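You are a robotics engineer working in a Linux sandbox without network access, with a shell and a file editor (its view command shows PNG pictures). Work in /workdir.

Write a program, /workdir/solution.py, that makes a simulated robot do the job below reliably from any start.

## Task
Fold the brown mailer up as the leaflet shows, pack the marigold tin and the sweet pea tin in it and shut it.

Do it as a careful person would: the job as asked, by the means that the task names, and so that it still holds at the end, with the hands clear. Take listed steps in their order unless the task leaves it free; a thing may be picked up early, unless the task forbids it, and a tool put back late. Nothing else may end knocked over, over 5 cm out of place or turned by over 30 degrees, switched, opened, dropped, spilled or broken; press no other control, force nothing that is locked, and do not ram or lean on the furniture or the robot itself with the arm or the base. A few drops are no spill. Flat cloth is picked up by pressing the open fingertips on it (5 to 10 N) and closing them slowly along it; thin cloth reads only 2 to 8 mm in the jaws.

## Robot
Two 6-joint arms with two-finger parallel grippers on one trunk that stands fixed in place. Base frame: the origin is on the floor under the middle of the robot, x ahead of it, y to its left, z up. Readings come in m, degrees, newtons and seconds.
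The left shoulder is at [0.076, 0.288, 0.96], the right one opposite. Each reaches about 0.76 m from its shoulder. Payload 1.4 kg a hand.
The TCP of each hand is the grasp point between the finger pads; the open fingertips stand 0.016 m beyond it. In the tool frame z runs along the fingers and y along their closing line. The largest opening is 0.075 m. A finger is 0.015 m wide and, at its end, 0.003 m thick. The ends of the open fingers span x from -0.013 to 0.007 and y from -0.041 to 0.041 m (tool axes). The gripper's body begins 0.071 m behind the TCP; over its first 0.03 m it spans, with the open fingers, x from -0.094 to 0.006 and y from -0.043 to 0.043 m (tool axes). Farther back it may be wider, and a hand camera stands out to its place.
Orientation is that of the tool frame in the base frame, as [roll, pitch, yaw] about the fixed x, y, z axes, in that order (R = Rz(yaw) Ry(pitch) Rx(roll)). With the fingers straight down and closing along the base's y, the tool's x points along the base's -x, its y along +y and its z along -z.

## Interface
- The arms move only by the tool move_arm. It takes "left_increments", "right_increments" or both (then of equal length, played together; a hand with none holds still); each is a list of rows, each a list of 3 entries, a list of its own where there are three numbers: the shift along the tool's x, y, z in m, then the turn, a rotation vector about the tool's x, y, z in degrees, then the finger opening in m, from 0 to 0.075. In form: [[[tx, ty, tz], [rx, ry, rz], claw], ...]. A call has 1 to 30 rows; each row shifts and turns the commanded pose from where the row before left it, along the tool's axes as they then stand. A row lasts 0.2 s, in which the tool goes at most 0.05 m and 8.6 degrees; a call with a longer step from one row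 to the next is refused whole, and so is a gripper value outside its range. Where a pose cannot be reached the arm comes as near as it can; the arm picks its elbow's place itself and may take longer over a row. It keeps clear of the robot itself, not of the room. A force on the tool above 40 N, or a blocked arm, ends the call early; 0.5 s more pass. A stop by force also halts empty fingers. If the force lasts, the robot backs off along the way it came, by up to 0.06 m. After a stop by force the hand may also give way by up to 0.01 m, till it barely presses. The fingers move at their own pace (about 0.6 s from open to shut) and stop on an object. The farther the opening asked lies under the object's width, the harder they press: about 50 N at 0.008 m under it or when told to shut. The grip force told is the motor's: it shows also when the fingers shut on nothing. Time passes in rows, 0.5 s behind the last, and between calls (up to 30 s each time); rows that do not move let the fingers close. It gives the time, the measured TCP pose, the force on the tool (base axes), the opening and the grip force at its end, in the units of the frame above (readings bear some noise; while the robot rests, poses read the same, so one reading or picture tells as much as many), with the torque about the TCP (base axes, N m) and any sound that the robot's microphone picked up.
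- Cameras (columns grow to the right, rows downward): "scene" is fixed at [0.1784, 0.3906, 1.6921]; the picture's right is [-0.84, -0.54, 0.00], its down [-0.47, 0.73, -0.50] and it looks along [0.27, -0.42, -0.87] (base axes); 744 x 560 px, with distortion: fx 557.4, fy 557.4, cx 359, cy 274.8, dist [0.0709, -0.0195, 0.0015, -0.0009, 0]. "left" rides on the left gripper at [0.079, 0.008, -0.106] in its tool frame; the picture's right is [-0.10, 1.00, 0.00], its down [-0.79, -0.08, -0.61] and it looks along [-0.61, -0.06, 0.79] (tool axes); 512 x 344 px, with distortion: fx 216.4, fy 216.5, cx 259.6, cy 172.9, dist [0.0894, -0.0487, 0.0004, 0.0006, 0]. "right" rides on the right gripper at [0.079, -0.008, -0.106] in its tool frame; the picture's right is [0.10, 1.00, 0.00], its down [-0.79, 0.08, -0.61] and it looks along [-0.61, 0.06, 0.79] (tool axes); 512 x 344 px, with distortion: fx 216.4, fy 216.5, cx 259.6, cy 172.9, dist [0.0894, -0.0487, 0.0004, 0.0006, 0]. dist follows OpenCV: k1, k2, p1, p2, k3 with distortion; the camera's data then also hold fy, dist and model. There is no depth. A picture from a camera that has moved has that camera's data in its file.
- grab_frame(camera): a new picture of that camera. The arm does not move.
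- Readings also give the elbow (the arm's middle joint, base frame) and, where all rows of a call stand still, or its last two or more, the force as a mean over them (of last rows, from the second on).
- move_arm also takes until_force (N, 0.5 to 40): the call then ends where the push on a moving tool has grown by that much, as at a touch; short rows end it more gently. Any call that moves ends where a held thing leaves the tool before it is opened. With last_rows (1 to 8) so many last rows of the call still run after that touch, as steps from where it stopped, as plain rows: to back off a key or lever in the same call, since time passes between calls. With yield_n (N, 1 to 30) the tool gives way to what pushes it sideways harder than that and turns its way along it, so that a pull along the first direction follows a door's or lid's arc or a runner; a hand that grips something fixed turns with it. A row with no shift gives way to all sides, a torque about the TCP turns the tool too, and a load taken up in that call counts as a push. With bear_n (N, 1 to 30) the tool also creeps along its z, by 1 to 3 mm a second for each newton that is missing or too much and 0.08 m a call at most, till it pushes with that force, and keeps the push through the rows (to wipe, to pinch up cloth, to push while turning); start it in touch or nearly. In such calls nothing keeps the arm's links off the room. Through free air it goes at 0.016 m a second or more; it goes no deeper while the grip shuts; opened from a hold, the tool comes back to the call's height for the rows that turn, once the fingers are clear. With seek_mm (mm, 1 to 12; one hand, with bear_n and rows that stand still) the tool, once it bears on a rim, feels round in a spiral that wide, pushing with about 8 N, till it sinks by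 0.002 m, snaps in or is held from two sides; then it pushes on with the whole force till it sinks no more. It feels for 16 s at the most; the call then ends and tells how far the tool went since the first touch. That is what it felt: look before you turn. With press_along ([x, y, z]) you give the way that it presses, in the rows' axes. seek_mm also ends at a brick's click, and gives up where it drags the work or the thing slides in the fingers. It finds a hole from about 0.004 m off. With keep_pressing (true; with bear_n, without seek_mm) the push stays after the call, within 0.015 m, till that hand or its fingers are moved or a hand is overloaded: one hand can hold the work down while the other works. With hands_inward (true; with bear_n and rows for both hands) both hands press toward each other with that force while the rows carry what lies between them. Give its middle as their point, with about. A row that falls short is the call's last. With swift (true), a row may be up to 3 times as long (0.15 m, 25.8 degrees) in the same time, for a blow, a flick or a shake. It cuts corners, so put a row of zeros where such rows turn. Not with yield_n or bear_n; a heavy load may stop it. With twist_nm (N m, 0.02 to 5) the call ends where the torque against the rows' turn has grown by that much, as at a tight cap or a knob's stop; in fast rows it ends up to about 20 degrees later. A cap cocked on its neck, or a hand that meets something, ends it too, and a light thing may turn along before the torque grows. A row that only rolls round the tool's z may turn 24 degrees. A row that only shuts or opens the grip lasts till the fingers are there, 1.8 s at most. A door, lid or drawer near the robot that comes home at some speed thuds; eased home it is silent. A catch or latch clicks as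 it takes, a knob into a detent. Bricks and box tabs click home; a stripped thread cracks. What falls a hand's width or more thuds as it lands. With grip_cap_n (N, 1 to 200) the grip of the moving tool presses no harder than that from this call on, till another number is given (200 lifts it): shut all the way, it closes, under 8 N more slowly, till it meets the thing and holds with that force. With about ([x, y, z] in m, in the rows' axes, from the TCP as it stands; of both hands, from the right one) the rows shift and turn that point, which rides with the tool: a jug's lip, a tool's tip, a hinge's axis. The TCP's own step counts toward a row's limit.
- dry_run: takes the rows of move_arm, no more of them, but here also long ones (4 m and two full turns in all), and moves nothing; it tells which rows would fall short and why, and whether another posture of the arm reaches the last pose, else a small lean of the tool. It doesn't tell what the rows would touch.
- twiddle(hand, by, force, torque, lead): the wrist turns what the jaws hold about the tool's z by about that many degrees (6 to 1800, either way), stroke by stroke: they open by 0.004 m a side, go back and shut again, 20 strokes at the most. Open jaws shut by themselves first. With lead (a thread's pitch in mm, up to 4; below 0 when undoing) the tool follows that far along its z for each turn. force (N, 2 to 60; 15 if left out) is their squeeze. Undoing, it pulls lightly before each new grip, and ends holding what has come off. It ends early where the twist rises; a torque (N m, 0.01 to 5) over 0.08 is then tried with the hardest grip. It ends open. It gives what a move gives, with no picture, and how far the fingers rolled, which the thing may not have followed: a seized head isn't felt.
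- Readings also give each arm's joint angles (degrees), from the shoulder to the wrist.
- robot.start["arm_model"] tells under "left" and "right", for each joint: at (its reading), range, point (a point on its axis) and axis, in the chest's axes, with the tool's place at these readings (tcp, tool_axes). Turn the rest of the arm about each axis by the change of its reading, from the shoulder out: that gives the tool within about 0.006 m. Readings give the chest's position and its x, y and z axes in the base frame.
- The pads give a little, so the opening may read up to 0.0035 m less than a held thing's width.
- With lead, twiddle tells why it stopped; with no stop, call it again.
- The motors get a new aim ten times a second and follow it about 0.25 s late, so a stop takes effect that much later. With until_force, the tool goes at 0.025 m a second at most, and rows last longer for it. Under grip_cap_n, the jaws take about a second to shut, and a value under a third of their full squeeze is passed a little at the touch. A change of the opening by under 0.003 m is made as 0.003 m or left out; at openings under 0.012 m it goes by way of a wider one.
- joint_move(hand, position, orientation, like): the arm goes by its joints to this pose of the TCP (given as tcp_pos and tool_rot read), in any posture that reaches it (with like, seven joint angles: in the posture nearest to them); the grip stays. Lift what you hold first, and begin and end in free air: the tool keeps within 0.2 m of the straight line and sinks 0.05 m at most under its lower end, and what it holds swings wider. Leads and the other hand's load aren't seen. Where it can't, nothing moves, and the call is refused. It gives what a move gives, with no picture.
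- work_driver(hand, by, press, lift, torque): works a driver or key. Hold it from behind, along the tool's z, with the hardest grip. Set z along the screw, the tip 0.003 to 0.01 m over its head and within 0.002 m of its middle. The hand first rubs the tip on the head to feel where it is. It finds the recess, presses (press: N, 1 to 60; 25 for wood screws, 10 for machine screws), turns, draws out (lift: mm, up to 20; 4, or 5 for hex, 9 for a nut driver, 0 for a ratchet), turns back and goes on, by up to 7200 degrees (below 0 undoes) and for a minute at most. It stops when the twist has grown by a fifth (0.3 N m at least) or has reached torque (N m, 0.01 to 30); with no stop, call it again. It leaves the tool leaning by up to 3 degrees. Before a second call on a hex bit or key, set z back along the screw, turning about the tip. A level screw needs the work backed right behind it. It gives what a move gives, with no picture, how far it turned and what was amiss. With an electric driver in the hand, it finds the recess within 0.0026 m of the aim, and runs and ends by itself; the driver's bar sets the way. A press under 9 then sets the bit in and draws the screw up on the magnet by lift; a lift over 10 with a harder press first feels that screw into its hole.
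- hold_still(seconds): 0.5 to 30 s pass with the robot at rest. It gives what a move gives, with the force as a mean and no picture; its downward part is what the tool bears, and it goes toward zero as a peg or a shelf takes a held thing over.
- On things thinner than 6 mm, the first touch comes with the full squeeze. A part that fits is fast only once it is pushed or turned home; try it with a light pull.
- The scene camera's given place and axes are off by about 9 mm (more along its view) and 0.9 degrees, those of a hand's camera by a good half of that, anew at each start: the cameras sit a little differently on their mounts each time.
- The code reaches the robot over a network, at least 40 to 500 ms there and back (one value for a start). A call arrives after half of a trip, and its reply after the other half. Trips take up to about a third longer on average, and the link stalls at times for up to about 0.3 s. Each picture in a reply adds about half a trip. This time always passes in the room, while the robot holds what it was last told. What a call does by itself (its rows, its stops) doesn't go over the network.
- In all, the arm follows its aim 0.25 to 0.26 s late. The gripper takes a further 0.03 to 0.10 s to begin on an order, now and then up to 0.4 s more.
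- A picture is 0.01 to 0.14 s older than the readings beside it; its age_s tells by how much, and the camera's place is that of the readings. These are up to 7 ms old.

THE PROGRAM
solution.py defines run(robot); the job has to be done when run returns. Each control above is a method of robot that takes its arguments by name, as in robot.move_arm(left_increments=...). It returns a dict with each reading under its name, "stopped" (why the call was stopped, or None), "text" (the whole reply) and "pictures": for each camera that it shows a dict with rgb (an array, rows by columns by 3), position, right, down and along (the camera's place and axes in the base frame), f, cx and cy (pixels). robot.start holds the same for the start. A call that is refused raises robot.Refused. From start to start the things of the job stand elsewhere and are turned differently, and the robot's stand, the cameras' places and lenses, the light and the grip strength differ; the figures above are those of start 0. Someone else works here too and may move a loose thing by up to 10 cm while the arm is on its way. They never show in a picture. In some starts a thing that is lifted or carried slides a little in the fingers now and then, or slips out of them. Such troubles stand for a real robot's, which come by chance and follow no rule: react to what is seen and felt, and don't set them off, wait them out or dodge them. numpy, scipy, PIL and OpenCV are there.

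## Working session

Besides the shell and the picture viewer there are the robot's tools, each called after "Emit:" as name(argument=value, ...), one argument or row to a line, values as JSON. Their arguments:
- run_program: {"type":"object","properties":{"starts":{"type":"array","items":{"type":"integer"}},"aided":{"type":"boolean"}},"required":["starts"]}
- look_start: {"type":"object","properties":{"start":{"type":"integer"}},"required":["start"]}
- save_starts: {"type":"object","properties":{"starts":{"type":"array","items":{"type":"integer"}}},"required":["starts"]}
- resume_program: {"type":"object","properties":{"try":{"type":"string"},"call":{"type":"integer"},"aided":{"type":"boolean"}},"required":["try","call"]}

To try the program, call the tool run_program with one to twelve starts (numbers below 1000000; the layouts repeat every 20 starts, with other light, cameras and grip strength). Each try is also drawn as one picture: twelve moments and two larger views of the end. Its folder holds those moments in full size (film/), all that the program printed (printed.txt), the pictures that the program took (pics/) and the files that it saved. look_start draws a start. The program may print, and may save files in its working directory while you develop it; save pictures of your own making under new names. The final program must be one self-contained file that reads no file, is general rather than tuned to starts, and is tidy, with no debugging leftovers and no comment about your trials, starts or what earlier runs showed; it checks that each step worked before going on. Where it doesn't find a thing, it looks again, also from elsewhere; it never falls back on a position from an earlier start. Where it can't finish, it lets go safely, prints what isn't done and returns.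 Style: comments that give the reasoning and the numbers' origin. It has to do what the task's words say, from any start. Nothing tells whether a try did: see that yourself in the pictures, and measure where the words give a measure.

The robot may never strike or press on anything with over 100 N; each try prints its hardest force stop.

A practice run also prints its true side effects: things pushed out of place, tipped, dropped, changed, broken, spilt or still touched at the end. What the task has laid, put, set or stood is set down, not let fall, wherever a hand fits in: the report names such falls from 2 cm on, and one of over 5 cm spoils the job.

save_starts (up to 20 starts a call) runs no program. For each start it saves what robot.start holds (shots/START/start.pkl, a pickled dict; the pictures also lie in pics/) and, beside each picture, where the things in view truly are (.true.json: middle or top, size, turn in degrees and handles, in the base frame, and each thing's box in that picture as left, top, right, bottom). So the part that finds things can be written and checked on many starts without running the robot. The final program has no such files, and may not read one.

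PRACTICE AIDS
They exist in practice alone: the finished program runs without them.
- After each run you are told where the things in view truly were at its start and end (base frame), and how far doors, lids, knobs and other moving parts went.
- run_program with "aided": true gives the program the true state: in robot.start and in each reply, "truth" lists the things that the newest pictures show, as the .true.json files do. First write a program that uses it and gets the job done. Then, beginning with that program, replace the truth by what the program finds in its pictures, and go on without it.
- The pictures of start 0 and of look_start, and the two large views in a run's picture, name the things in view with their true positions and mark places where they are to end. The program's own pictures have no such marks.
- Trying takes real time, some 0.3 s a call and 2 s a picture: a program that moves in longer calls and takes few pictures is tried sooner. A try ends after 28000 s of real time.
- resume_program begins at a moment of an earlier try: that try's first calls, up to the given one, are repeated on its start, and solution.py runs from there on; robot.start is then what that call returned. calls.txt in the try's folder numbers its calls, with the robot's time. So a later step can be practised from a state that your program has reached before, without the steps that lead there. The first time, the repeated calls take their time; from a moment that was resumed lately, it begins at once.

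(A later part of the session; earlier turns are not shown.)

```bash
cd /workdir; ls; ls src; wc -l src/*.py; cat mk.sh; cat src/a_geom.py src/a_hand.py
```

```text
ck.py
dev
mk.sh
mock.py
mockpre.txt
old
pics
runs
shots
solution.py
src
start0
a_geom.py
a_hand.py
b_arm.py
c_model.py
d_cam.py
e_flat.py
f_plan.py
g_strokes.py
h_bench.py
i_steps.py
l_watch.py
m_mover.py
n_job.py
pre.py
t1.py
t2.py
t3.py
t4.py
x_dev.py
y_ck.py
z1.py
z2.py
zpre2.txt
zpre3.txt
zwhy.txt
   89 src/a_geom.py
   50 src/a_hand.py
  255 src/b_arm.py
   87 src/c_model.py
   17 src/d_cam.py
  102 src/e_flat.py
  200 src/f_plan.py
  281 src/g_strokes.py
  118 src/h_bench.py
   53 src/i_steps.py
    4 src/l_watch.py
  106 src/m_mover.py
  102 src/n_job.py
   16 src/pre.py
   22 src/t1.py
   28 src/t2.py
   12 src/t3.py
   10 src/t4.py
   43 src/x_dev.py
    1 src/y_ck.py
   40 src/z1.py
   71 src/z2.py
 1707 total
#!/bin/bash
cd /workdir/src; cat [a-w]_*.py x_dev.py "$@" > ../solution.py
import re
from itertools import product

import cv2
import numpy as np
from scipy.ndimage import map_coordinates
from scipy.optimize import least_squares
from scipy.spatial.distance import cdist
from scipy.spatial.transform import Rotation

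# All lengths are in mm and all angles in degrees; the robot's metres are converted where they come in.
X, Y, Z = np.eye(3)


class Trouble(Exception):
    """A step did not work out."""


def vec(*parts):
    return np.array(parts, float)


def unit(v):
    v = np.asarray(v, float)
    return v / np.linalg.norm(v)


def sin(angle):
    return np.sin(np.radians(angle))


def cos(angle):
    return np.cos(np.radians(angle))


def angle_of(x, y):
    return np.degrees(np.arctan2(y, x))


def turn(axis, angle):
    """Rotation matrix about a unit axis, or one for each of many angles."""
    x, y, z = axis
    cross, angle = np.array([[0, -z, y], [z, 0, -x], [-y, x, 0]]), np.asarray(angle)[..., None, None]
    return np.eye(3) + sin(angle) * cross + (1 - cos(angle)) * (cross @ cross)


def from_rotvec(v):
    angle = np.linalg.norm(v)
    return turn(np.asarray(v) / angle, angle) if angle > 1e-12 else np.eye(3)


def to_rotvec(R):
    return Rotation.from_matrix(R).as_rotvec(degrees=True)


def pose(position, R=np.eye(3)):
    T = np.zeros(np.shape(R)[:-2] + (4, 4))
    T[..., :3, :3], T[..., :3, 3], T[..., 3, 3] = R, position, 1
    return T


def inverse(T):
    return pose(-T[:3, :3].T @ T[:3, 3], T[:3, :3].T)


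def apply(T, points):
    return np.asarray(points, float) @ T[:3, :3].T + T[:3, 3]


def nudge(T, six):
    """The pose shifted and turned about its own origin, both along the outer axes."""
    return pose(T[:3, 3] + six[:3], from_rotvec(six[3:]) @ T[:3, :3])


def difference(A, B):
    """The nudge that takes pose A to pose B."""
    return np.r_[B[:3, 3] - A[:3, 3], to_rotvec(B[:3, :3] @ A[:3, :3].T)]


def pieces(A, B, step, swing):
    """Into how many pieces the way from A to B must be cut to keep within a step and a swing."""
    d = difference(A, B)
    return max(1, int(np.ceil(max(np.linalg.norm(d[:3]) / step, np.linalg.norm(d[3:]) / swing) - 1e-6)))


def raised(T, height):
    return pose(T[:3, 3] + height * Z, T[:3, :3])


# The hand in the tool's frame, as blocks from corner to corner: body, motor with wrist, and camera on its stalk.
BLOCKS = np.array([[(-94, -43, -101), (7, 43, -71)], [(-80, -36, -205), (-8, 36, -101)],
                   [(0, -23, -122), (97, 23, -90)]], float)
HAND_CORNERS = np.array([corner for block in BLOCKS for corner in product(*block.T)] + [(0, 0, 16)])
# A finger flares out behind its tip: how far behind, how wide toward -x, and how thick.
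FLARE = np.array([(0, 18, 33, 44, 57, 65), (6, 18, 32, 44, 65, 94), (2.3, 5, 9.5, 15, 25, 25)])
# Radii of balls round the wrist's motors and up the forearm to the elbow, where the robot keeps its arms well apart.
BALLS = vec(38, 38, 48, 55, 90, 118, 128)
BEAM = 135      # the robot keeps its hands ahead of this x, clear of the beam that carries the arms
FINGER = 2.3    # thickness of a fingertip
NOTCH = 3.2     # the jaws take no smaller step than 3 mm
WEDGE = 55      # the lowest tilt at which the hand's body still clears the table


def jaws(out, tilt=0, lean=0, spin=0):
    """Tool axes for fingers that close along `out`, leant across that line and then tilted toward `out`."""
    upright = np.c_[np.cross(out, -Z), out, -Z] @ turn(Z, spin)
    return turn(np.cross(Z, out), tilt) @ turn(out, -lean) @ upright


def hand_clearance(T, gap, points):
    """About how far the points stay from the hand. Fingertips are placed more surely, and get 6 mm for free."""
    local = (points - T[:3, 3]) @ T[:3, :3]
    local = local[abs(local[:, 1]) < 80]
    blocks = np.maximum(BLOCKS[:, :1] - local, local - BLOCKS[:, 1:]).max(2)
    x, y, back = local[:, 0], abs(local[:, 1]) - gap / 2, 16 - local[:, 2]
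    wide, thick = (np.interp(back, FLARE[0], part) for part in FLARE[1:])
    fingers = np.max([-back, back - 87, x - 7, 0.75 * (-x - wide), -y, 0.9 * (y - thick)], 0)
    fingers = np.where(fingers > 0, fingers + np.interp(back, (20, 60), (6, 0)), fingers - 3)
    return min(blocks.min(initial=37), fingers.min(initial=37))


def wrist_clearance(balls, points, table):
    """How far the points and the table stay from wrist and forearm."""
    nearest = np.linalg.norm(points[:, None] - balls, axis=2).min(0, initial=200)
    return (np.minimum(nearest, balls[:, 2] - table) - BALLS).min()


def hand_points(gap, count=5):
    """Points all over the hand, `count` along each edge of its blocks."""
    points = [p for low, high in BLOCKS for p in product(*(np.linspace(a, b, count) for a, b in zip(low, high)))]
    return np.array(points + [(x, side * (gap / 2 + thick), 16 - back) for side in (-1, 1) for back, wide, thick in FLARE.T
                              for x in np.linspace(7, -wide, 2 + int(wide * count / 75))])


def arm_points(T, gap, balls):
    ball = np.array([unit(p) for p in product((-1, 0, 1), repeat=3) if any(p)])
    return np.vstack([apply(T, hand_points(gap))] + [middle + radius * ball for middle, radius in zip(balls, BALLS)])
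```

```bash
cd /workdir; cat src/b_arm.py src/c_model.py
```

```text
JOINTS = [0, 1, 3, 4, 5, 6]     # the third of the seven readings is a dummy without range


class Chain:
    """An arm's kinematics, from the model that the robot hands over."""

    def __init__(self, start, hand):
        model = start["arm_model"][hand]
        chest = pose(1000 * np.array(start["chest position"]), np.array(start["chest axes"]).T)
        self.home = np.array(model["at"])[JOINTS]
        self.limits = np.array(model["range"])[JOINTS] + [4, -4]      # the robot stops some degrees short
        self.points = apply(chest, 1000 * np.array(model["point"])[JOINTS])
        self.axes = np.array([unit(chest[:3, :3] @ a) for a in np.array(model["axis"])[JOINTS]])
        axes = Rotation.from_matrix(chest[:3, :3] @ np.array(model["tool_axes"]).T).as_matrix()
        self.tool = pose(apply(chest, 1000 * np.array(model["tcp"])), axes)
        T, points, axes = self.links(vec(0, 0, 0, 0, 90, 0))      # the arm stretched straight up
        self.upright = np.array(points)
        self.sense = axes[0][2]         # the left arm counts its first, fifth and sixth joint the other way round
        self.wrist = apply(inverse(T), vec(*self.upright[5, :2], self.upright[4, 2]))

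    def links(self, q):
        """The tool's pose, and a point and the direction of each joint's axis."""
        R, p, points, axes = np.eye(3), np.zeros(3), [], []
        for point, axis, angle in zip(self.points, self.axes, np.moveaxis(q - self.home, -1, 0)):
            points.append(R @ point + p)
            axes.append(R @ axis)
            R = R @ turn(axis, angle)
            p = points[-1] - R @ point
        return pose(p, R) @ self.tool, points, axes

    def forward(self, q):
        return self.links(q)[0]

    def jacobian(self, q):
        """The tool's pose, and its shift (mm) and turn (degrees) per degree of each joint."""
        T, points, axes = self.links(q)
        return T, np.vstack([np.radians(np.cross(axes, T[:3, 3] - points)).T, np.transpose(axes)])

    def rough(self, poses):
        """Joint angles for many poses at once, in closed form, and how many degrees the elbow is from straight."""
        foot, shoulder, elbow, forearm, wrist = self.upright[:5]
        R = poses[..., :3, :3]
        x, y, z = np.moveaxis(poses[..., :3, 3] + R @ self.wrist - vec(*foot[:2], shoulder[2]), -1, 0)
        heading = angle_of(x, y)
        across = R[..., 1, :] * cos(heading)[..., None] - R[..., 0, :] * sin(heading)[..., None]
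        pitch = angle_of(R[..., 2, 2], R[..., 0, 2] * cos(heading) + R[..., 1, 2] * sin(heading)) % 360
        out = np.hypot(x, y) - (shoulder - foot)[0] - (wrist - forearm)[2] * sin(pitch)
        up = z - (wrist - forearm)[2] * cos(pitch)
        a, b = np.linalg.norm(elbow - shoulder), np.linalg.norm(forearm - elbow)
        stretch = (out ** 2 + up ** 2 - a * a - b * b) / (2 * a * b)
        bend = np.degrees(np.arccos(np.clip(stretch, -1, 1)))
        q2 = angle_of(up, out) - angle_of(a + b * cos(bend), b * sin(bend))
        q3 = bend - angle_of((forearm - elbow)[2], (forearm - elbow)[0])
        side, roll = -np.degrees(np.arcsin(np.clip(across[..., 2], -1, 1))), angle_of(across[..., 1], across[..., 0])
        q = np.stack([self.sense * heading, q2, q3, pitch - q2 - q3, 90 + self.sense * side, self.sense * roll], -1)
        return q, bend - 100 * np.maximum(stretch - 1, 0)

    def balls(self, poses):
        """Middles of the balls round wrist and forearm. The wrist's motors stand out in the arm's plane, not the hand's."""
        wrist = poses[..., :3, 3] + poses[..., :3, :3] @ self.wrist
        ahead = (wrist - self.upright[0]) * [1, 1, 0]
        ahead /= np.linalg.norm(ahead, axis=-1, keepdims=True)
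        pitch = angle_of(poses[..., 2, 2], (poses[..., :3, 2] * ahead).sum(-1))[..., None]
        along, outward = sin(pitch) * ahead + cos(pitch) * Z, sin(pitch) * Z - cos(pitch) * ahead
        foot, shoulder, top = self.upright[:3]
        lift = self.rough(poses)[0][..., 1:2]
        elbow = vec(*foot[:2], shoulder[2]) + (shoulder - foot)[0] * ahead + (top - shoulder)[2] * (sin(lift) * ahead + cos(lift) * Z)
        forearm = np.linspace(wrist - 74 * along, elbow, 5)
        return np.stack([wrist + 45 * outward, wrist + 78 * outward, *forearm], -2)

    def solve(self, goal, q, limits=(-360, 360)):
        """Joint angles for a pose, and by how much they miss it (a degree counts as 3 mm)."""
        weight = vec(1, 1, 1, 3, 3, 3)
        for _ in range(50):
            T, J = self.jacobian(q)
            miss = difference(T, goal) * weight
            if np.linalg.norm(miss) < 0.02:
                break
            J = J * weight[:, None]
            step = np.linalg.solve(J.T @ J + 0.005 * np.eye(6), J.T @ miss)
            q = np.clip(q + step * min(1, 20 / abs(step).max()), *limits)
        return q, np.linalg.norm(miss)


class Arm:
    """One arm, moved by where its fingers truly are.

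    Each joint is a spring behind a dead band of friction. So the command leads every joint by that
    dead band in the way it has to go, and further by the wind-up that a wanted push takes.
    """

    STIFFNESS = np.radians(vec(80, 80, 80, 10, 10, 10))     # N m per degree: read torque over lag

    def __init__(self, robot, hand):
        self.robot, self.hand = robot, hand
        self.chain = Chain(robot.start, hand)
        self.offset = np.zeros(6)       # true joint angles less the read ones
        self.clicks, self.partner = 0, None
        self.read(robot.start)
        self.take_command(self.told)
        self.unsure = True
        self.lead = {way: way * vec(0.2, 0.7, 0.5, 0.3, 0.35, 0.4) for way in (-1, 1)}
        self.opening = 75.0
        self.extra = 0.0
        self.load = np.zeros((0, 3))    # points of a carried thing, in the tool's frame
        self.mount = self.given_mount = inverse(self.told) @ camera_pose(robot.start["pictures"][hand])

    def read(self, reply):
        get = lambda name: np.array(reply[f"{self.hand}_{name}"], float)
        told = pose(1000 * get("tcp_pos"), Rotation.from_euler("xyz", get("tool_rot"), degrees=True).as_matrix())
        self.q = self.chain.solve(told, get("joint angles")[JOINTS])[0]      # finer than the joints' readings
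        self.told = told
        self.clicks += str(reply.get("heard")).count("click")
        self.force, self.torque = get("wrist_force"), get("torque")
        self.gap, self.grip = 1000 * float(get("opening")), float(get("grasp_force"))

    def pose(self):
        return self.chain.forward(self.q + self.offset)

    def goal(self):
        return self.chain.forward(self.aim + self.offset)

    def joints_for(self, T, near):
        q, miss = self.chain.solve(T, near + self.offset, self.chain.limits.T + self.offset)
        return q - self.offset, miss

    def slack(self, poses):
        """Degrees that the tightest joint has to spare at each pose; nearness to the robot's beam counts alike."""
        q, bend = self.chain.rough(poses)
        q = q - self.offset
        slack = np.minimum(np.minimum(q - self.chain.limits[:, 0], self.chain.limits[:, 1] - q).min(1), (bend - 20) / 2)
        rearmost = lambda poses: (poses[:, 0, :3] @ HAND_CORNERS.T).min(1) + poses[:, 0, 3]
        near = (slack > -10) & (rearmost(poses) < BEAM + 60)
        slack[near] = np.minimum(slack[near], (rearmost(self.chain.forward(q[near])) - BEAM) / 2)   # it guards the read pose
        return slack

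    def balls_in(self, frame, T):
        return apply(inverse(frame), self.chain.balls(frame @ T))

    def command_for(self, q, push):
        lead = np.where(self.way > 0, self.lead[1], self.lead[-1]) * abs(self.way)
        J = self.chain.jacobian(q)[1]
        torque = np.degrees(J[:3].T) @ push[:3] / 1000 + J[3:].T @ push[3:]
        return self.chain.forward(q + lead + torque / self.STIFFNESS)

    def move(self, path, opening=None, force=(0, 0, 0), at=16 * Z, step=30, swing=7, free=False, **options):
        """Follows poses in rows of at most `step` and `swing`; `opening` and `force` may be given per pose."""
        path = [path] if isinstance(path, np.ndarray) else path
        openings = np.broadcast_to(self.opening if opening is None else opening, len(path))
        forces = np.broadcast_to(force, (len(path), 3))
        orders, last, before = [], self.goal(), self.q
        for T, gap, force in zip(path, openings, forces):
            push = np.r_[force, np.cross(T[:3, :3] @ at, force) / 1000]
            count = max(pieces(last, T, step, swing), int(np.linalg.norm(push - self.push) / 3))
            for k in range(1, count + 1):
                q, miss = self.joints_for(nudge(last, difference(last, T) * k / count), self.aim)
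                if miss > 2:
                    raise Trouble(f"the {self.hand} arm cannot reach its place")
                self.way = np.where(abs(q - self.aim) > 0.03, np.sign(q - self.aim), self.way)
                self.aim = q
                between = float(self.opening + (gap - self.opening) * k / count)
                orders.append((self.command_for(q, self.push + (push - self.push) * k / count), between))
            last, self.opening, self.push = T, float(gap), push
        self.send(orders, options, min(45, 1.3 * step))
        if free:
            self.learn(before)

    def posture(self, T):
        q, miss = self.joints_for(T, self.chain.rough(T)[0] - self.offset)
        if miss > 1:
            raise Trouble(f"the {self.hand} arm cannot reach its place")
        return q

    def between(self, first, last):
        """Poses along a move by the joints, which stay within their ranges on the way."""
        count = int(abs(last - first).max() / 4) + 1
        return [self.chain.forward(self.offset + q) for q in np.linspace(first, last, count + 1)[1:]]

    def travel(self, T, opening=None):
        self.move(self.between(self.aim, self.posture(T)), opening, step=45, swing=8, free=True)

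    def send(self, orders, options, step=45):
        """Plays (command, opening) pairs as rows, within the 50 mm and 8.6 degrees that a row may have."""
        for _ in range(len(orders) // 10 + 5):
            orders = [(nudge(a, difference(a, b) * k / count), gap)
                      for a, (b, gap) in zip([self.command] + [T for T, _ in orders], orders)
                      for count in [pieces(a, b, step, 8)] for k in range(1, count + 1)]
            rows = []
            for T, gap in orders[:30]:
                row, self.command = inverse(self.command) @ T, T
                rows.append([(row[:3, 3] / 1000).tolist(), to_rotvec(row[:3, :3]).tolist(), gap / 1000])
            reply = self.robot.move_arm(**{f"{self.hand}_increments": rows}, **options)
            self.read(reply)
            halt = reply["stopped"] or next((text for key, text in reply.items() if "out of reach" in key), None)
            # Card that gives way between the fingers is reported as a lost thing; that is no reason to stop.
            lost = re.search(r"row (\d+).*left the tool", halt or "")
            if reply["stopped"]:
                self.partner.recover(reply)
            if halt:
                self.command, self.unsure = self.told, True
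                if not lost:
                    break
            orders = orders[int(lost[1]) - 1 if lost else 30:]
            if not orders:
                return
        self.take_command(self.command)
        raise Trouble(f"the {self.hand} arm stopped: {halt}")

    def recover(self, reply):
        """A stop of the other arm also sets this one's command to where it is, which ends a push; so push anew."""
        self.read(reply)
        wanted, self.command, self.unsure = self.command, self.told, True
        if self.push.any():
            self.send([(wanted, self.opening)], {}, 15)
        else:
            self.take_command(self.told)

    def take_command(self, T):
        self.command, self.aim = T, self.chain.solve(T, self.q)[0]
        self.way, self.push = np.zeros(6), np.zeros(6)

    def make_sure(self):
        """A stop leaves the command only roughly known; a move by the joints, in free air, sets it exactly."""
        if self.unsure:
            T = self.chain.forward(self.aim)
            angles = Rotation.from_matrix(T[:3, :3]).as_euler("xyz", degrees=True)
            self.read(self.robot.joint_move(hand=self.hand, position=(T[:3, 3] / 1000).tolist(),
                                            orientation=angles.tolist(), like=np.insert(self.aim, 2, 0).tolist()))
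            self.take_command(T)
            self.unsure = False

    def learn(self, before):
        """After a move through free air, what a joint trails its command by is its dead band."""
        lag = self.chain.solve(self.command, self.q)[0] - self.q
        for k in np.nonzero((self.q - before) * self.way > 0.1)[0]:
            self.adapt(k, 0.6 * (lag[k] - self.lead[int(self.way[k])][k]))

    def adapt(self, joint, change):
        """Friction and sag account for 1.2 degrees at most; more would mean that the hand has met something."""
        lead = self.lead[int(self.way[joint])]
        lead[joint] = np.clip(lead[joint] + change, -1.2, 1.2)

    def settle(self, tolerance=0.8):
        """In free air, leads the joints that are still off the rest of their way."""
        for _ in range(4):
            miss = difference(self.pose(), self.goal())
            if np.linalg.norm(miss[:3]) < tolerance and np.linalg.norm(miss[3:]) < tolerance / 2:
                return
            off = self.aim - self.q
            self.way = np.where(abs(off) > 0.04, np.sign(off), 0)
            self.send([(self.command_for(self.aim, self.push), self.opening)], {})
            for k in np.nonzero(self.way)[0]:
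                self.adapt(k, 0.8 * (self.aim[k] - self.q[k]))


TABLE = 740.0       # height of the table top
CARD = 1.6          # thickness of the card
TIN_RADIUS, TIN_HEIGHT, BOARD = 26.5, 26.0, 11.0     # the tins, and the thickness of the board under them


def mirrored(outline):
    return [(-u, v) for u, v in outline[::-1]]


def blank_panels():
    """Name -> (parent, a point of the crease, the crease's axis, outline), all in the flat blank.

    The box's frame has u along the long side (to the right, seen from the front), v from the front
    toward the lid and w up; its origin is on the table under the middle of the floor.
    """
    notch = [(10 * cos(a), -105.4 + 10 * sin(a)) for a in range(180, -1, -45)]
    tuck = [(75, 209.8), (75, 240), (70, 251.5), (57, 257)]
    panels = {
        "floor": (None, None, None, [(-85.7, -53.5), (85.7, -53.5), (85.7, 53.5), (-85.7, 53.5)]),
        "front": ("floor", (0, -53.5), -X, [(83.4, -105.4), (83.4, -53.5), (-83.4, -53.5), (-83.4, -105.4)] + notch),
        "back": ("floor", (0, 53.5), X, [(-83.4, 53.5), (83.4, 53.5), (83.4, 105.4), (-83.4, 105.4)]),
        "lid": ("back", (0, 105.4), X, [(-78, 105.4), (78, 105.4), (78, 209.8), (-78, 209.8)]),
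        "tuck": ("lid", (0, 209.8), X, tuck + mirrored(tuck)),
    }
    ear = [(83.4, 56), (130, 56), (133, 58), (133, 88.5), (110, 103), (83.4, 105)]
    right = {
        "back ear": ("back", 83.4, ear),
        "front ear": ("front", 83.4, [(u, -v) for u, v in ear[::-1]]),
        "outer": ("floor", 85.7, [(85.7, -54.5), (137.8, -54.5), (137.8, 54.5), (85.7, 54.5)]),
        "top": ("{} outer", 137.8, [(137.8, -53), (142.7, -52), (142.7, 52), (137.8, 53)]),
        "inner": ("{} top", 142.7, [(142.7, -51.5), (193, -49.5), (193, 49.5), (142.7, 51.5)]),
        "wing": ("lid", 78, [(78, 108), (85, 110), (95, 115.5), (108, 128), (122.5, 152), (122.5, 191), (78, 205.5)]),
    }
    for side, sign in (("right", 1), ("left", -1)):
        for name, (parent, u, outline) in right.items():
            panels[f"{side} {name}"] = (parent.format(side), (sign * u, 0), -sign * Y,
                                        outline if sign > 0 else mirrored(outline))
    return panels


PANELS = blank_panels()


def panel_poses(angles):
    """Where each panel's part of the flat blank is taken by these fold angles (missing ones are flat)."""
    poses = {}
    for name, (parent, point, axis, _) in PANELS.items():
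        if parent is None:
            poses[name] = np.eye(4)
        else:
            R, p = turn(axis, angles.get(name, 0)), vec(*point, CARD / 2)
            poses[name] = poses[parent] @ pose(p - R @ p, R)
    return poses


def corners(name):
    outline = np.array(PANELS[name][3], float)
    return np.c_[outline, np.full(len(outline), CARD / 2)]


def along_rim(name, pitch):
    rim = corners(name)
    return np.vstack([np.linspace(a, b, int(np.linalg.norm(b - a) / pitch) + 1, endpoint=False)
                      for a, b in zip(rim, np.roll(rim, -1, 0))])


def all_over(name):
    rim = corners(name)[:, :2].astype(np.float32)
    inside = [(u, v, CARD / 2) for u, v in product(*(np.arange(min(c) + 4, max(c), 9) for c in rim.T))
              if cv2.pointPolygonTest(rim, (float(u), float(v)), False) > 0]
    return np.vstack([along_rim(name, 6), np.reshape(inside, (-1, 3))])


RIMS = {name: along_rim(name, 18) for name in PANELS}
GRIDS = {name: all_over(name) for name in PANELS}


def card_points(angles, points=GRIDS):
    return np.vstack([apply(T, points[name]) for name, T in panel_poses(angles).items()])


def on_panel(name, angles, u, v, off=0):
    """A point `off` the panel's outer face, and the way in which a push there folds it."""
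    T = panel_poses(angles)[name]
    return apply(T, (u, v, -off)), T[:3, 2]
```

```bash
cd /workdir; cat src/d_cam.py src/e_flat.py src/f_plan.py
```

```text
def camera_pose(picture):
    axes = np.c_[picture["right"], picture["down"], picture["along"]]
    return pose(1000 * np.array(picture["position"]), Rotation.from_matrix(axes).as_matrix())


def project(picture, camera, points):
    local = (np.asarray(points, float) - camera[:3, 3]) @ camera[:3, :3]
    depth = np.maximum(local[..., 2], 1)
    x, y = local[..., 0] / depth, local[..., 1] / depth
    k1, k2, p1, p2, k3 = picture["dist"]
    r2 = np.minimum(x * x + y * y, 2.2)       # beyond the picture's corners the polynomial would fold back
    radial = 1 + r2 * (k1 + r2 * (k2 + r2 * k3))
    xd = x * radial + 2 * p1 * x * y + p2 * (r2 + 2 * x * x)
    yd = y * radial + p1 * (r2 + 2 * y * y) + 2 * p2 * x * y
    return np.stack([picture["f"] * xd + picture["cx"], picture["fy"] * yd + picture["cy"]], -1)


def flat_outline():
    """Points on the flat blank's rim, and the way out at each."""
    half = [(10, -105.4), (83.5, -105.4), (110, -103), (133, -88.5), (133, -58), (137.8, -54), (142.7, -51.5),
            (193, -49.5), (193, 49.5), (142.7, 51.5), (137.8, 54), (133, 58), (133, 88.5), (110, 103), (83.5, 105),
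            (85, 110), (95, 115.5), (108, 128), (122.5, 152), (122.5, 191), (80, 205), (78, 209.8), (75, 210),
            (75, 240), (70, 251.5), (57, 257)]
    rim = np.array(half + mirrored(half))
    points, normals = [], []
    for a, b in zip(rim, np.roll(rim, -1, 0)):
        length, t = np.linalg.norm(b - a), unit(b - a)
        for s in np.arange(2, length - 2, 3) if length >= 8 else []:
            points.append(vec(*(a + t * s), CARD))
            normals.append(vec(t[1], -t[0], 0))
    return np.array(points), np.array(normals)


def brownness(picture):
    rgb = cv2.GaussianBlur(picture["rgb"].astype(np.float32), (0, 0), 0.7)
    return (rgb[..., 0] - rgb[..., 2]) / (rgb.sum(2) + 30), rgb.max(2)


def fit_flat(picture, camera, reaches=(25, 15, 8, 4, 3, 3)):
    """The camera's pose in the flat blank's frame, the number of rim points used and their median miss."""
    brown, bright = brownness(picture)
    points, normals = flat_outline()
    guess = camera
    for reach in reaches:
        at = project(picture, camera, points)
        along = project(picture, camera, points + np.cross(Z, normals)) - at
        out = np.c_[along[:, 1], -along[:, 0]] / (np.linalg.norm(along, axis=1)[:, None] + 1e-9)
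        out *= np.sign(((project(picture, camera, points + normals) - at) * out).sum(1))[:, None]
        steps = np.arange(-reach - 2, reach + 2.01, 0.25)
        line = (at[:, None] + steps[None, :, None] * out[:, None]).transpose(2, 0, 1)[::-1]
        profile, light = map_coordinates(brown, line, order=1, cval=np.nan), map_coordinates(bright, line, order=1)
        drop = np.nan_to_num(profile[:, :-8] - profile[:, 8:])
        drop[np.minimum(light[:, :-8], light[:, 8:]) < 70] = 0
        good = drop.max(1) > 0.05
        found = at + steps[4:-4][drop.argmax(1)][:, None] * out

        def misses(x):
            moved = nudge(camera, x)
            return np.r_[((project(picture, moved, points[good]) - found[good]) * out[good]).sum(1),
                         difference(guess, moved) / vec(20, 20, 20, 6, 6, 6)]

        best = least_squares(misses, np.zeros(6), loss="cauchy", f_scale=max(0.5, reach / 6), x_scale=[3, 3, 3, 1, 1, 1])
        camera = nudge(camera, best.x)
    return camera, good.sum(), np.median(abs(best.fun))


def fingertip_marks(gap):
    """The fingertips' corners that stand highest in the hand camera's picture, in the tool's frame."""
    return np.array([[6.2, side * (gap / 2 + 1.2), 16] for side in (-1, 1)])


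def find_fingertip(picture, near):
    grey = picture["rgb"].astype(np.float32).mean(2)
    x, y = np.round(near).astype(int)
    patch = cv2.resize(grey[y - 16:y + 26, x - 16:x + 16], None, fx=4, fy=4, interpolation=cv2.INTER_CUBIC)
    dark = patch < (np.percentile(patch[-24:], 12) + np.median(patch[:24])) / 2
    labels = cv2.connectedComponents(dark.astype(np.uint8))[1]
    if not labels[-1].any():
        return near
    finger = labels == np.bincount(labels[-1][labels[-1] > 0]).argmax()
    top = np.argmax(finger.sum(1) >= 6)
    return vec(x - 16 + (np.nonzero(finger[top:top + 6])[1].mean() + 0.5) / 4 - 0.5, y - 16 + top / 4 - 0.5)


def placed(x, y, yaw):
    return pose(vec(x, y, TABLE), turn(Z, yaw))


def placement(T):
    return vec(T[0, 3], T[1, 3], np.degrees(np.arctan2(T[1, 0], T[0, 0])))


def calibrate(arms, views, boxes, touches):
    """Fits joint offsets, camera mounts and the blank's places to all views of the flat blank."""
    def unpack(x):
        offsets = {arm: x[13 * k:13 * k + 6] for k, arm in enumerate(arms)}
        mounts = {arm: nudge(arm.given_mount, x[13 * k + 6:13 * k + 12]) for k, arm in enumerate(arms)}
        return offsets, mounts, [placed(*p) for p in x[13 * len(arms):].reshape(-1, 3)]

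    def misses(x):
        offsets, mounts, places = unpack(x)
        out = [x[:13 * len(arms)] / np.tile([1.5, 1.5, 1.5, 2.5, 2.5, 2.5, 4, 4, 4, 0.7, 0.7, 0.7, 2], len(arms))]
        for view in views:
            arm = view["arm"]
            seen = places[view["place"]] @ view["camera"] @ inverse(mounts[arm])
            out.append(difference(arm.chain.forward(view["q"] + offsets[arm]), seen) / vec(1, 1, 1, 0.3, 0.3, 0.3))
            out.append((project(view["picture"], mounts[arm], fingertip_marks(view["gap"])) - view["tips"]).ravel() / 1.5)
        for arm, q, height in touches:
            out.append([(apply(arm.chain.forward(q + offsets[arm]), (16 + x[13 * arms.index(arm) + 12]) * Z)[2] - height) / 0.3])
        return np.concatenate(out)

    first = [np.r_[arm.offset, difference(arm.given_mount, arm.mount), arm.extra] for arm in arms]
    best = least_squares(misses, np.concatenate(first + [placement(box) for box in boxes]), loss="soft_l1", f_scale=2)
    offsets, mounts, places = unpack(best.x)
    for arm in arms:
        arm.offset, arm.mount, arm.extra = offsets[arm], mounts[arm], best.x[13 * arms.index(arm) + 12]
    return places, best.fun


class Thing:
    """Something that stands on the table, as an upright block with rounded corners."""

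    def __init__(self, place, half, radius, height):
        self.place, self.half, self.radius, self.height = place, half, radius, height

    def beside(self, points):
        local = (points[..., :2] - self.place[:2, 3]) @ self.place[:2, :2]
        return np.linalg.norm(np.maximum(abs(local) - self.half, 0), axis=-1) - self.radius

    def distance(self, points):
        return np.maximum(self.beside(points), points[..., 2] - TABLE - self.height)


def room_among(things, poses, points):
    """For each pose, how far the points that ride on it stay from all things, up to 40 mm."""
    room, middle = np.full(len(poses), 40.0), (points.min(0) + points.max(0)) / 2
    for thing in things:
        size = np.linalg.norm(points - middle, axis=1).max()
        near = thing.distance(poses[:, :3, :3] @ middle + poses[:, :3, 3]) < size + 40
        placed_points = points @ poses[near, :3, :3].transpose(0, 2, 1) + poses[near, None, :3, 3]
        room[near] = np.minimum(room[near], thing.distance(placed_points).min(1))
    return room


def arm_room(things, arm, poses, gap):
    """The same for a hand with its wrist and forearm."""
    balls = arm.chain.balls(poses)
    return np.min([room_among(things, poses, hand_points(gap, 3))] +
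                  [(thing.distance(balls) - BALLS).min(1) for thing in things], 0)


class Key:
    """A moment of a stroke, in the box's frame: the middle between the fingertips and how the hand is swung
    about it, the opening, the force to exert, the fold angles by then, and whether the tips touch anything.
    A stroke that slides the box also says how far that has `moved` by then."""

    def __init__(self, point, swing=np.eye(3), gap=0, force=(0, 0, 0), angles=None, touching=True, moved=np.eye(4)):
        self.frame, self.gap, self.force = moved @ pose(point, swing), gap, vec(*force)
        self.angles, self.touching, self.moved = angles or {}, touching, moved

    def in_the_way(self, points, T):
        """The points that the hand, at pose T, is not meant to touch: not those at its tips or between its jaws."""
        if not self.touching:
            return points
        x, y, z = ((points - T[:3, 3]) @ T[:3, :3]).T
        at_tips = x ** 2 + (abs(y) - self.gap / 2) ** 2 + (z - 16) ** 2 < 17 ** 2
        return points[~(at_tips | (0 < self.gap < 15) & (abs(y) < 11) & (z > -60))]


def grasp(R, shift=(0, 0, 0)):
    """The tool's pose in a key's frame, set so that the lowest corner of the 10 x 5 mm tips is on its level."""
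    return pose(shift + (5 * abs(R[2, 0]) + 2.3 * abs(R[2, 1])) * Z - 16 * R[:, 2], R)


def leanings(out, leans, cost=0.15, shifts=((0, 0, 0),)):
    """Grasps that close along `out`, each with its cost: the less it leans, the better."""
    least = min(map(np.linalg.norm, shifts))
    return [(grasp(jaws(out, 0, lean, spin), shift), cost * abs(lean) + 0.03 * (np.linalg.norm(shift) - least))
            for lean in leans for spin in (0, 180) for shift in shifts]


def pointings(tilts, shifts=((0, 0, 0),), cost=0.1):
    """Grasps for shut fingers that only press, and so may come from any side."""
    return [(grasp(jaws(turn(Z, way) @ X, tilt, 0, spin), shift), cost * tilt + 0.03 * np.linalg.norm(shift))
            for tilt in tilts for way in range(0, 360, 15 if tilt else 45) for spin in range(0, 360 if tilt else 45, 45)
            for shift in shifts]


def thinned(points, pitch=5):
    return points[np.unique(np.round(points / pitch) @ vec(1, 1e3, 1e6), return_index=True)[1]]


NO_GO = -99.0


def merit_of(slack, room):
    """Up to 12 degrees of slack in the joints and 12 mm of room count; under 1 and 3 it is not tried."""
    return np.where((slack >= 1) & (room >= 3), np.minimum(slack, 12) + np.minimum(room, 12) - 12, NO_GO)


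class Stroke:
    """What a hand does in one go: named runs of keys, and the grasps that might do for them."""

    def __init__(self, grasps, **runs):
        self.grasps, self.costs = np.array([G for G, _ in grasps]), np.array([cost for _, cost in grasps])
        self.runs = runs
        self.keys = [key for run in runs.values() for key in run]
        self.checked = self.keys[:1] + [key for run in runs.values() for key in run[(len(run) - 1) % 3::3]]

    def among(self, angles):
        """Notes where the card stands at each key, given the folds that the stroke leaves alone."""
        cards, rims = ([apply(key.moved, card_points({**angles, **key.angles}, points)) for key in self.checked]
                       for points in (GRIDS, RIMS))
        self.raised = [points[points[:, 2] > 4] for points in cards]      # what lies flat counts as table
        self.rim = thinned(np.vstack(rims), 8)
        return self

    def reach(self, arm, boxes, bench, usable, keys):
        """The slack and the room among other things, for each place of the box and each usable grasp."""
        slack, room = np.full((2, len(boxes), len(self.grasps)), NO_GO)
        place, which = np.nonzero(np.broadcast_to(usable, slack.shape))
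        least, roll = np.full(len(place), 99.0), None
        for key in keys:
            poses = boxes[place] @ key.frame @ self.grasps[which]
            now, before, roll = arm.slack(poses), roll, arm.chain.rough(poses)[0][:, 5]
            if before is not None:
                now[abs(roll - before) > 150] = NO_GO       # the roll would jump from one end of its range to the other
            if key.touching and key.frame[2, 3] < 4:
                now[poses[:, 0, 3] < bench.edge + 15 + key.gap / 2] = NO_GO     # there is no table under the tips
            least = np.minimum(least, now)
            place, which, roll, least = (part[least >= 1] for part in (place, which, roll, least))
        slack[place, which], room[place, which] = least, 40
        for key in self.checked:
            around = arm_room(bench.things.values(), arm, boxes[place] @ key.frame @ self.grasps[which], key.gap)
            room[place, which] = np.minimum(room[place, which], around - 6)     # their places are less sure
            place, which = (part[around >= 9] for part in (place, which))
        return slack, room

    def room(self, G, arm=None, box=None, busy=()):
        """How far a grasp keeps from card and table, and from `busy`: what the other hand's work sweeps."""
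        least = 12
        if any(hand_clearance(self.keys[2].frame @ G, 0, points[::15]) < 3 for points in busy):      # a quick first test
            return 0
        for key, points in zip(self.checked, self.raised):
            T = key.frame @ G
            points = key.in_the_way(np.vstack([points, *(busy if key.touching else ())]), T)
            least = min(least, hand_clearance(T, key.gap, points), apply(T, HAND_CORNERS[:-1])[:, 2].min())
            if arm:
                least = min(least, wrist_clearance(arm.balls_in(box, T), points, 0))
            if least < 3:
                break
        return least

    def chart(self, arms, boxes, bench):
        """For each arm, the merit of the best grasp at each of many places of the box."""
        card = np.array([self.room(G) for G in self.grasps])
        found = [self.reach(arm, boxes, bench, card >= 3, self.checked) for arm in arms]
        return [(merit_of(slack, np.minimum(room, card)) - self.costs).max(1) for slack, room in found]

    def choose(self, arm, box, bench, busy=(), shy=0):
        """The best grasp at one place, with its merit. `shy` is a cost per mm for keeping toward the other arm."""
        (slack,), (room,) = self.reach(arm, box[None], bench, True, self.keys)
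        toward = arm.chain.sense * (box @ self.keys[-1].frame @ self.grasps @ vec(0, 0, -120, 1))[:, 1]
        shyness = shy * (toward - toward.min())
        bound, best, chosen = merit_of(slack, room) - self.costs - shyness, NO_GO, (NO_GO, None)
        for k in np.argsort(-bound):
            if bound[k] <= best + 0.5:
                break
            merit = merit_of(slack[k], min(room[k], self.room(self.grasps[k], arm, box, busy))) - self.costs[k]
            if merit - shyness[k] > best:
                best, chosen = merit - shyness[k], (merit, self.grasps[k])
        return chosen

    def swept(self, arm, box, G):
        """All that the arm and the card pass through."""
        return thinned(np.vstack(self.raised + [arm_points(key.frame @ G, key.gap, arm.balls_in(box, key.frame @ G))
                                                for key in self.checked]))


class Step:
    """A part of the job that is done with the box in one place: one hand's stroke, while the other may hold."""

    def __init__(self, angles, stroke, hold=None, hands=("left", "right")):
        self.stroke, self.hold, self.hands = stroke.among(angles), hold and hold.among(angles), hands

    def chart(self, boxes, bench):
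        """A quick rating of many places. The holding hand is only asked to be able to reach the floor."""
        arms, merits = [bench.arms[hand] for hand in self.hands], np.full(len(boxes), NO_GO)
        free = bench.margin(boxes, self.stroke.rim) > 15
        ratings = self.stroke.chart(arms, boxes[free], bench)
        for arm, rating in zip(arms, ratings) if self.hold else ():
            far = np.linalg.norm(boxes[free, :2, 3] - arm.partner.chain.points[0, :2], axis=1)
            rating -= np.interp(far, (480, 620, 680), (0, 6, 99))
        merits[free] = np.max(ratings, 0)
        return merits

    def plan(self, box, bench, margin=6):
        """(merit, grip for the stroke, grip for the holding hand) at one place, or None."""
        plans = []
        if bench.margin(box[None], self.stroke.rim)[0] <= margin:
            return None
        for arm in map(bench.arms.get, self.hands):
            tried = None
            for shy in (0, 0.04, 0.2):
                merit, G = self.stroke.choose(arm, box, bench, shy=shy)
                if G is None or np.array_equal(G, tried):
                    continue
                grip, tried = Grip(bench, arm, self.stroke, G), G
                if not self.hold:
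                    plans.append((merit, grip, None))
                    break
                held, H = self.hold.choose(arm.partner, box, bench, [self.stroke.swept(arm, box, G)])
                if H is not None:
                    plans.append((min(merit, held + 6), grip, Grip(bench, arm.partner, self.hold, H)))
                if held > 0:
                    break
        return max(plans, key=lambda plan: plan[0], default=None)
```

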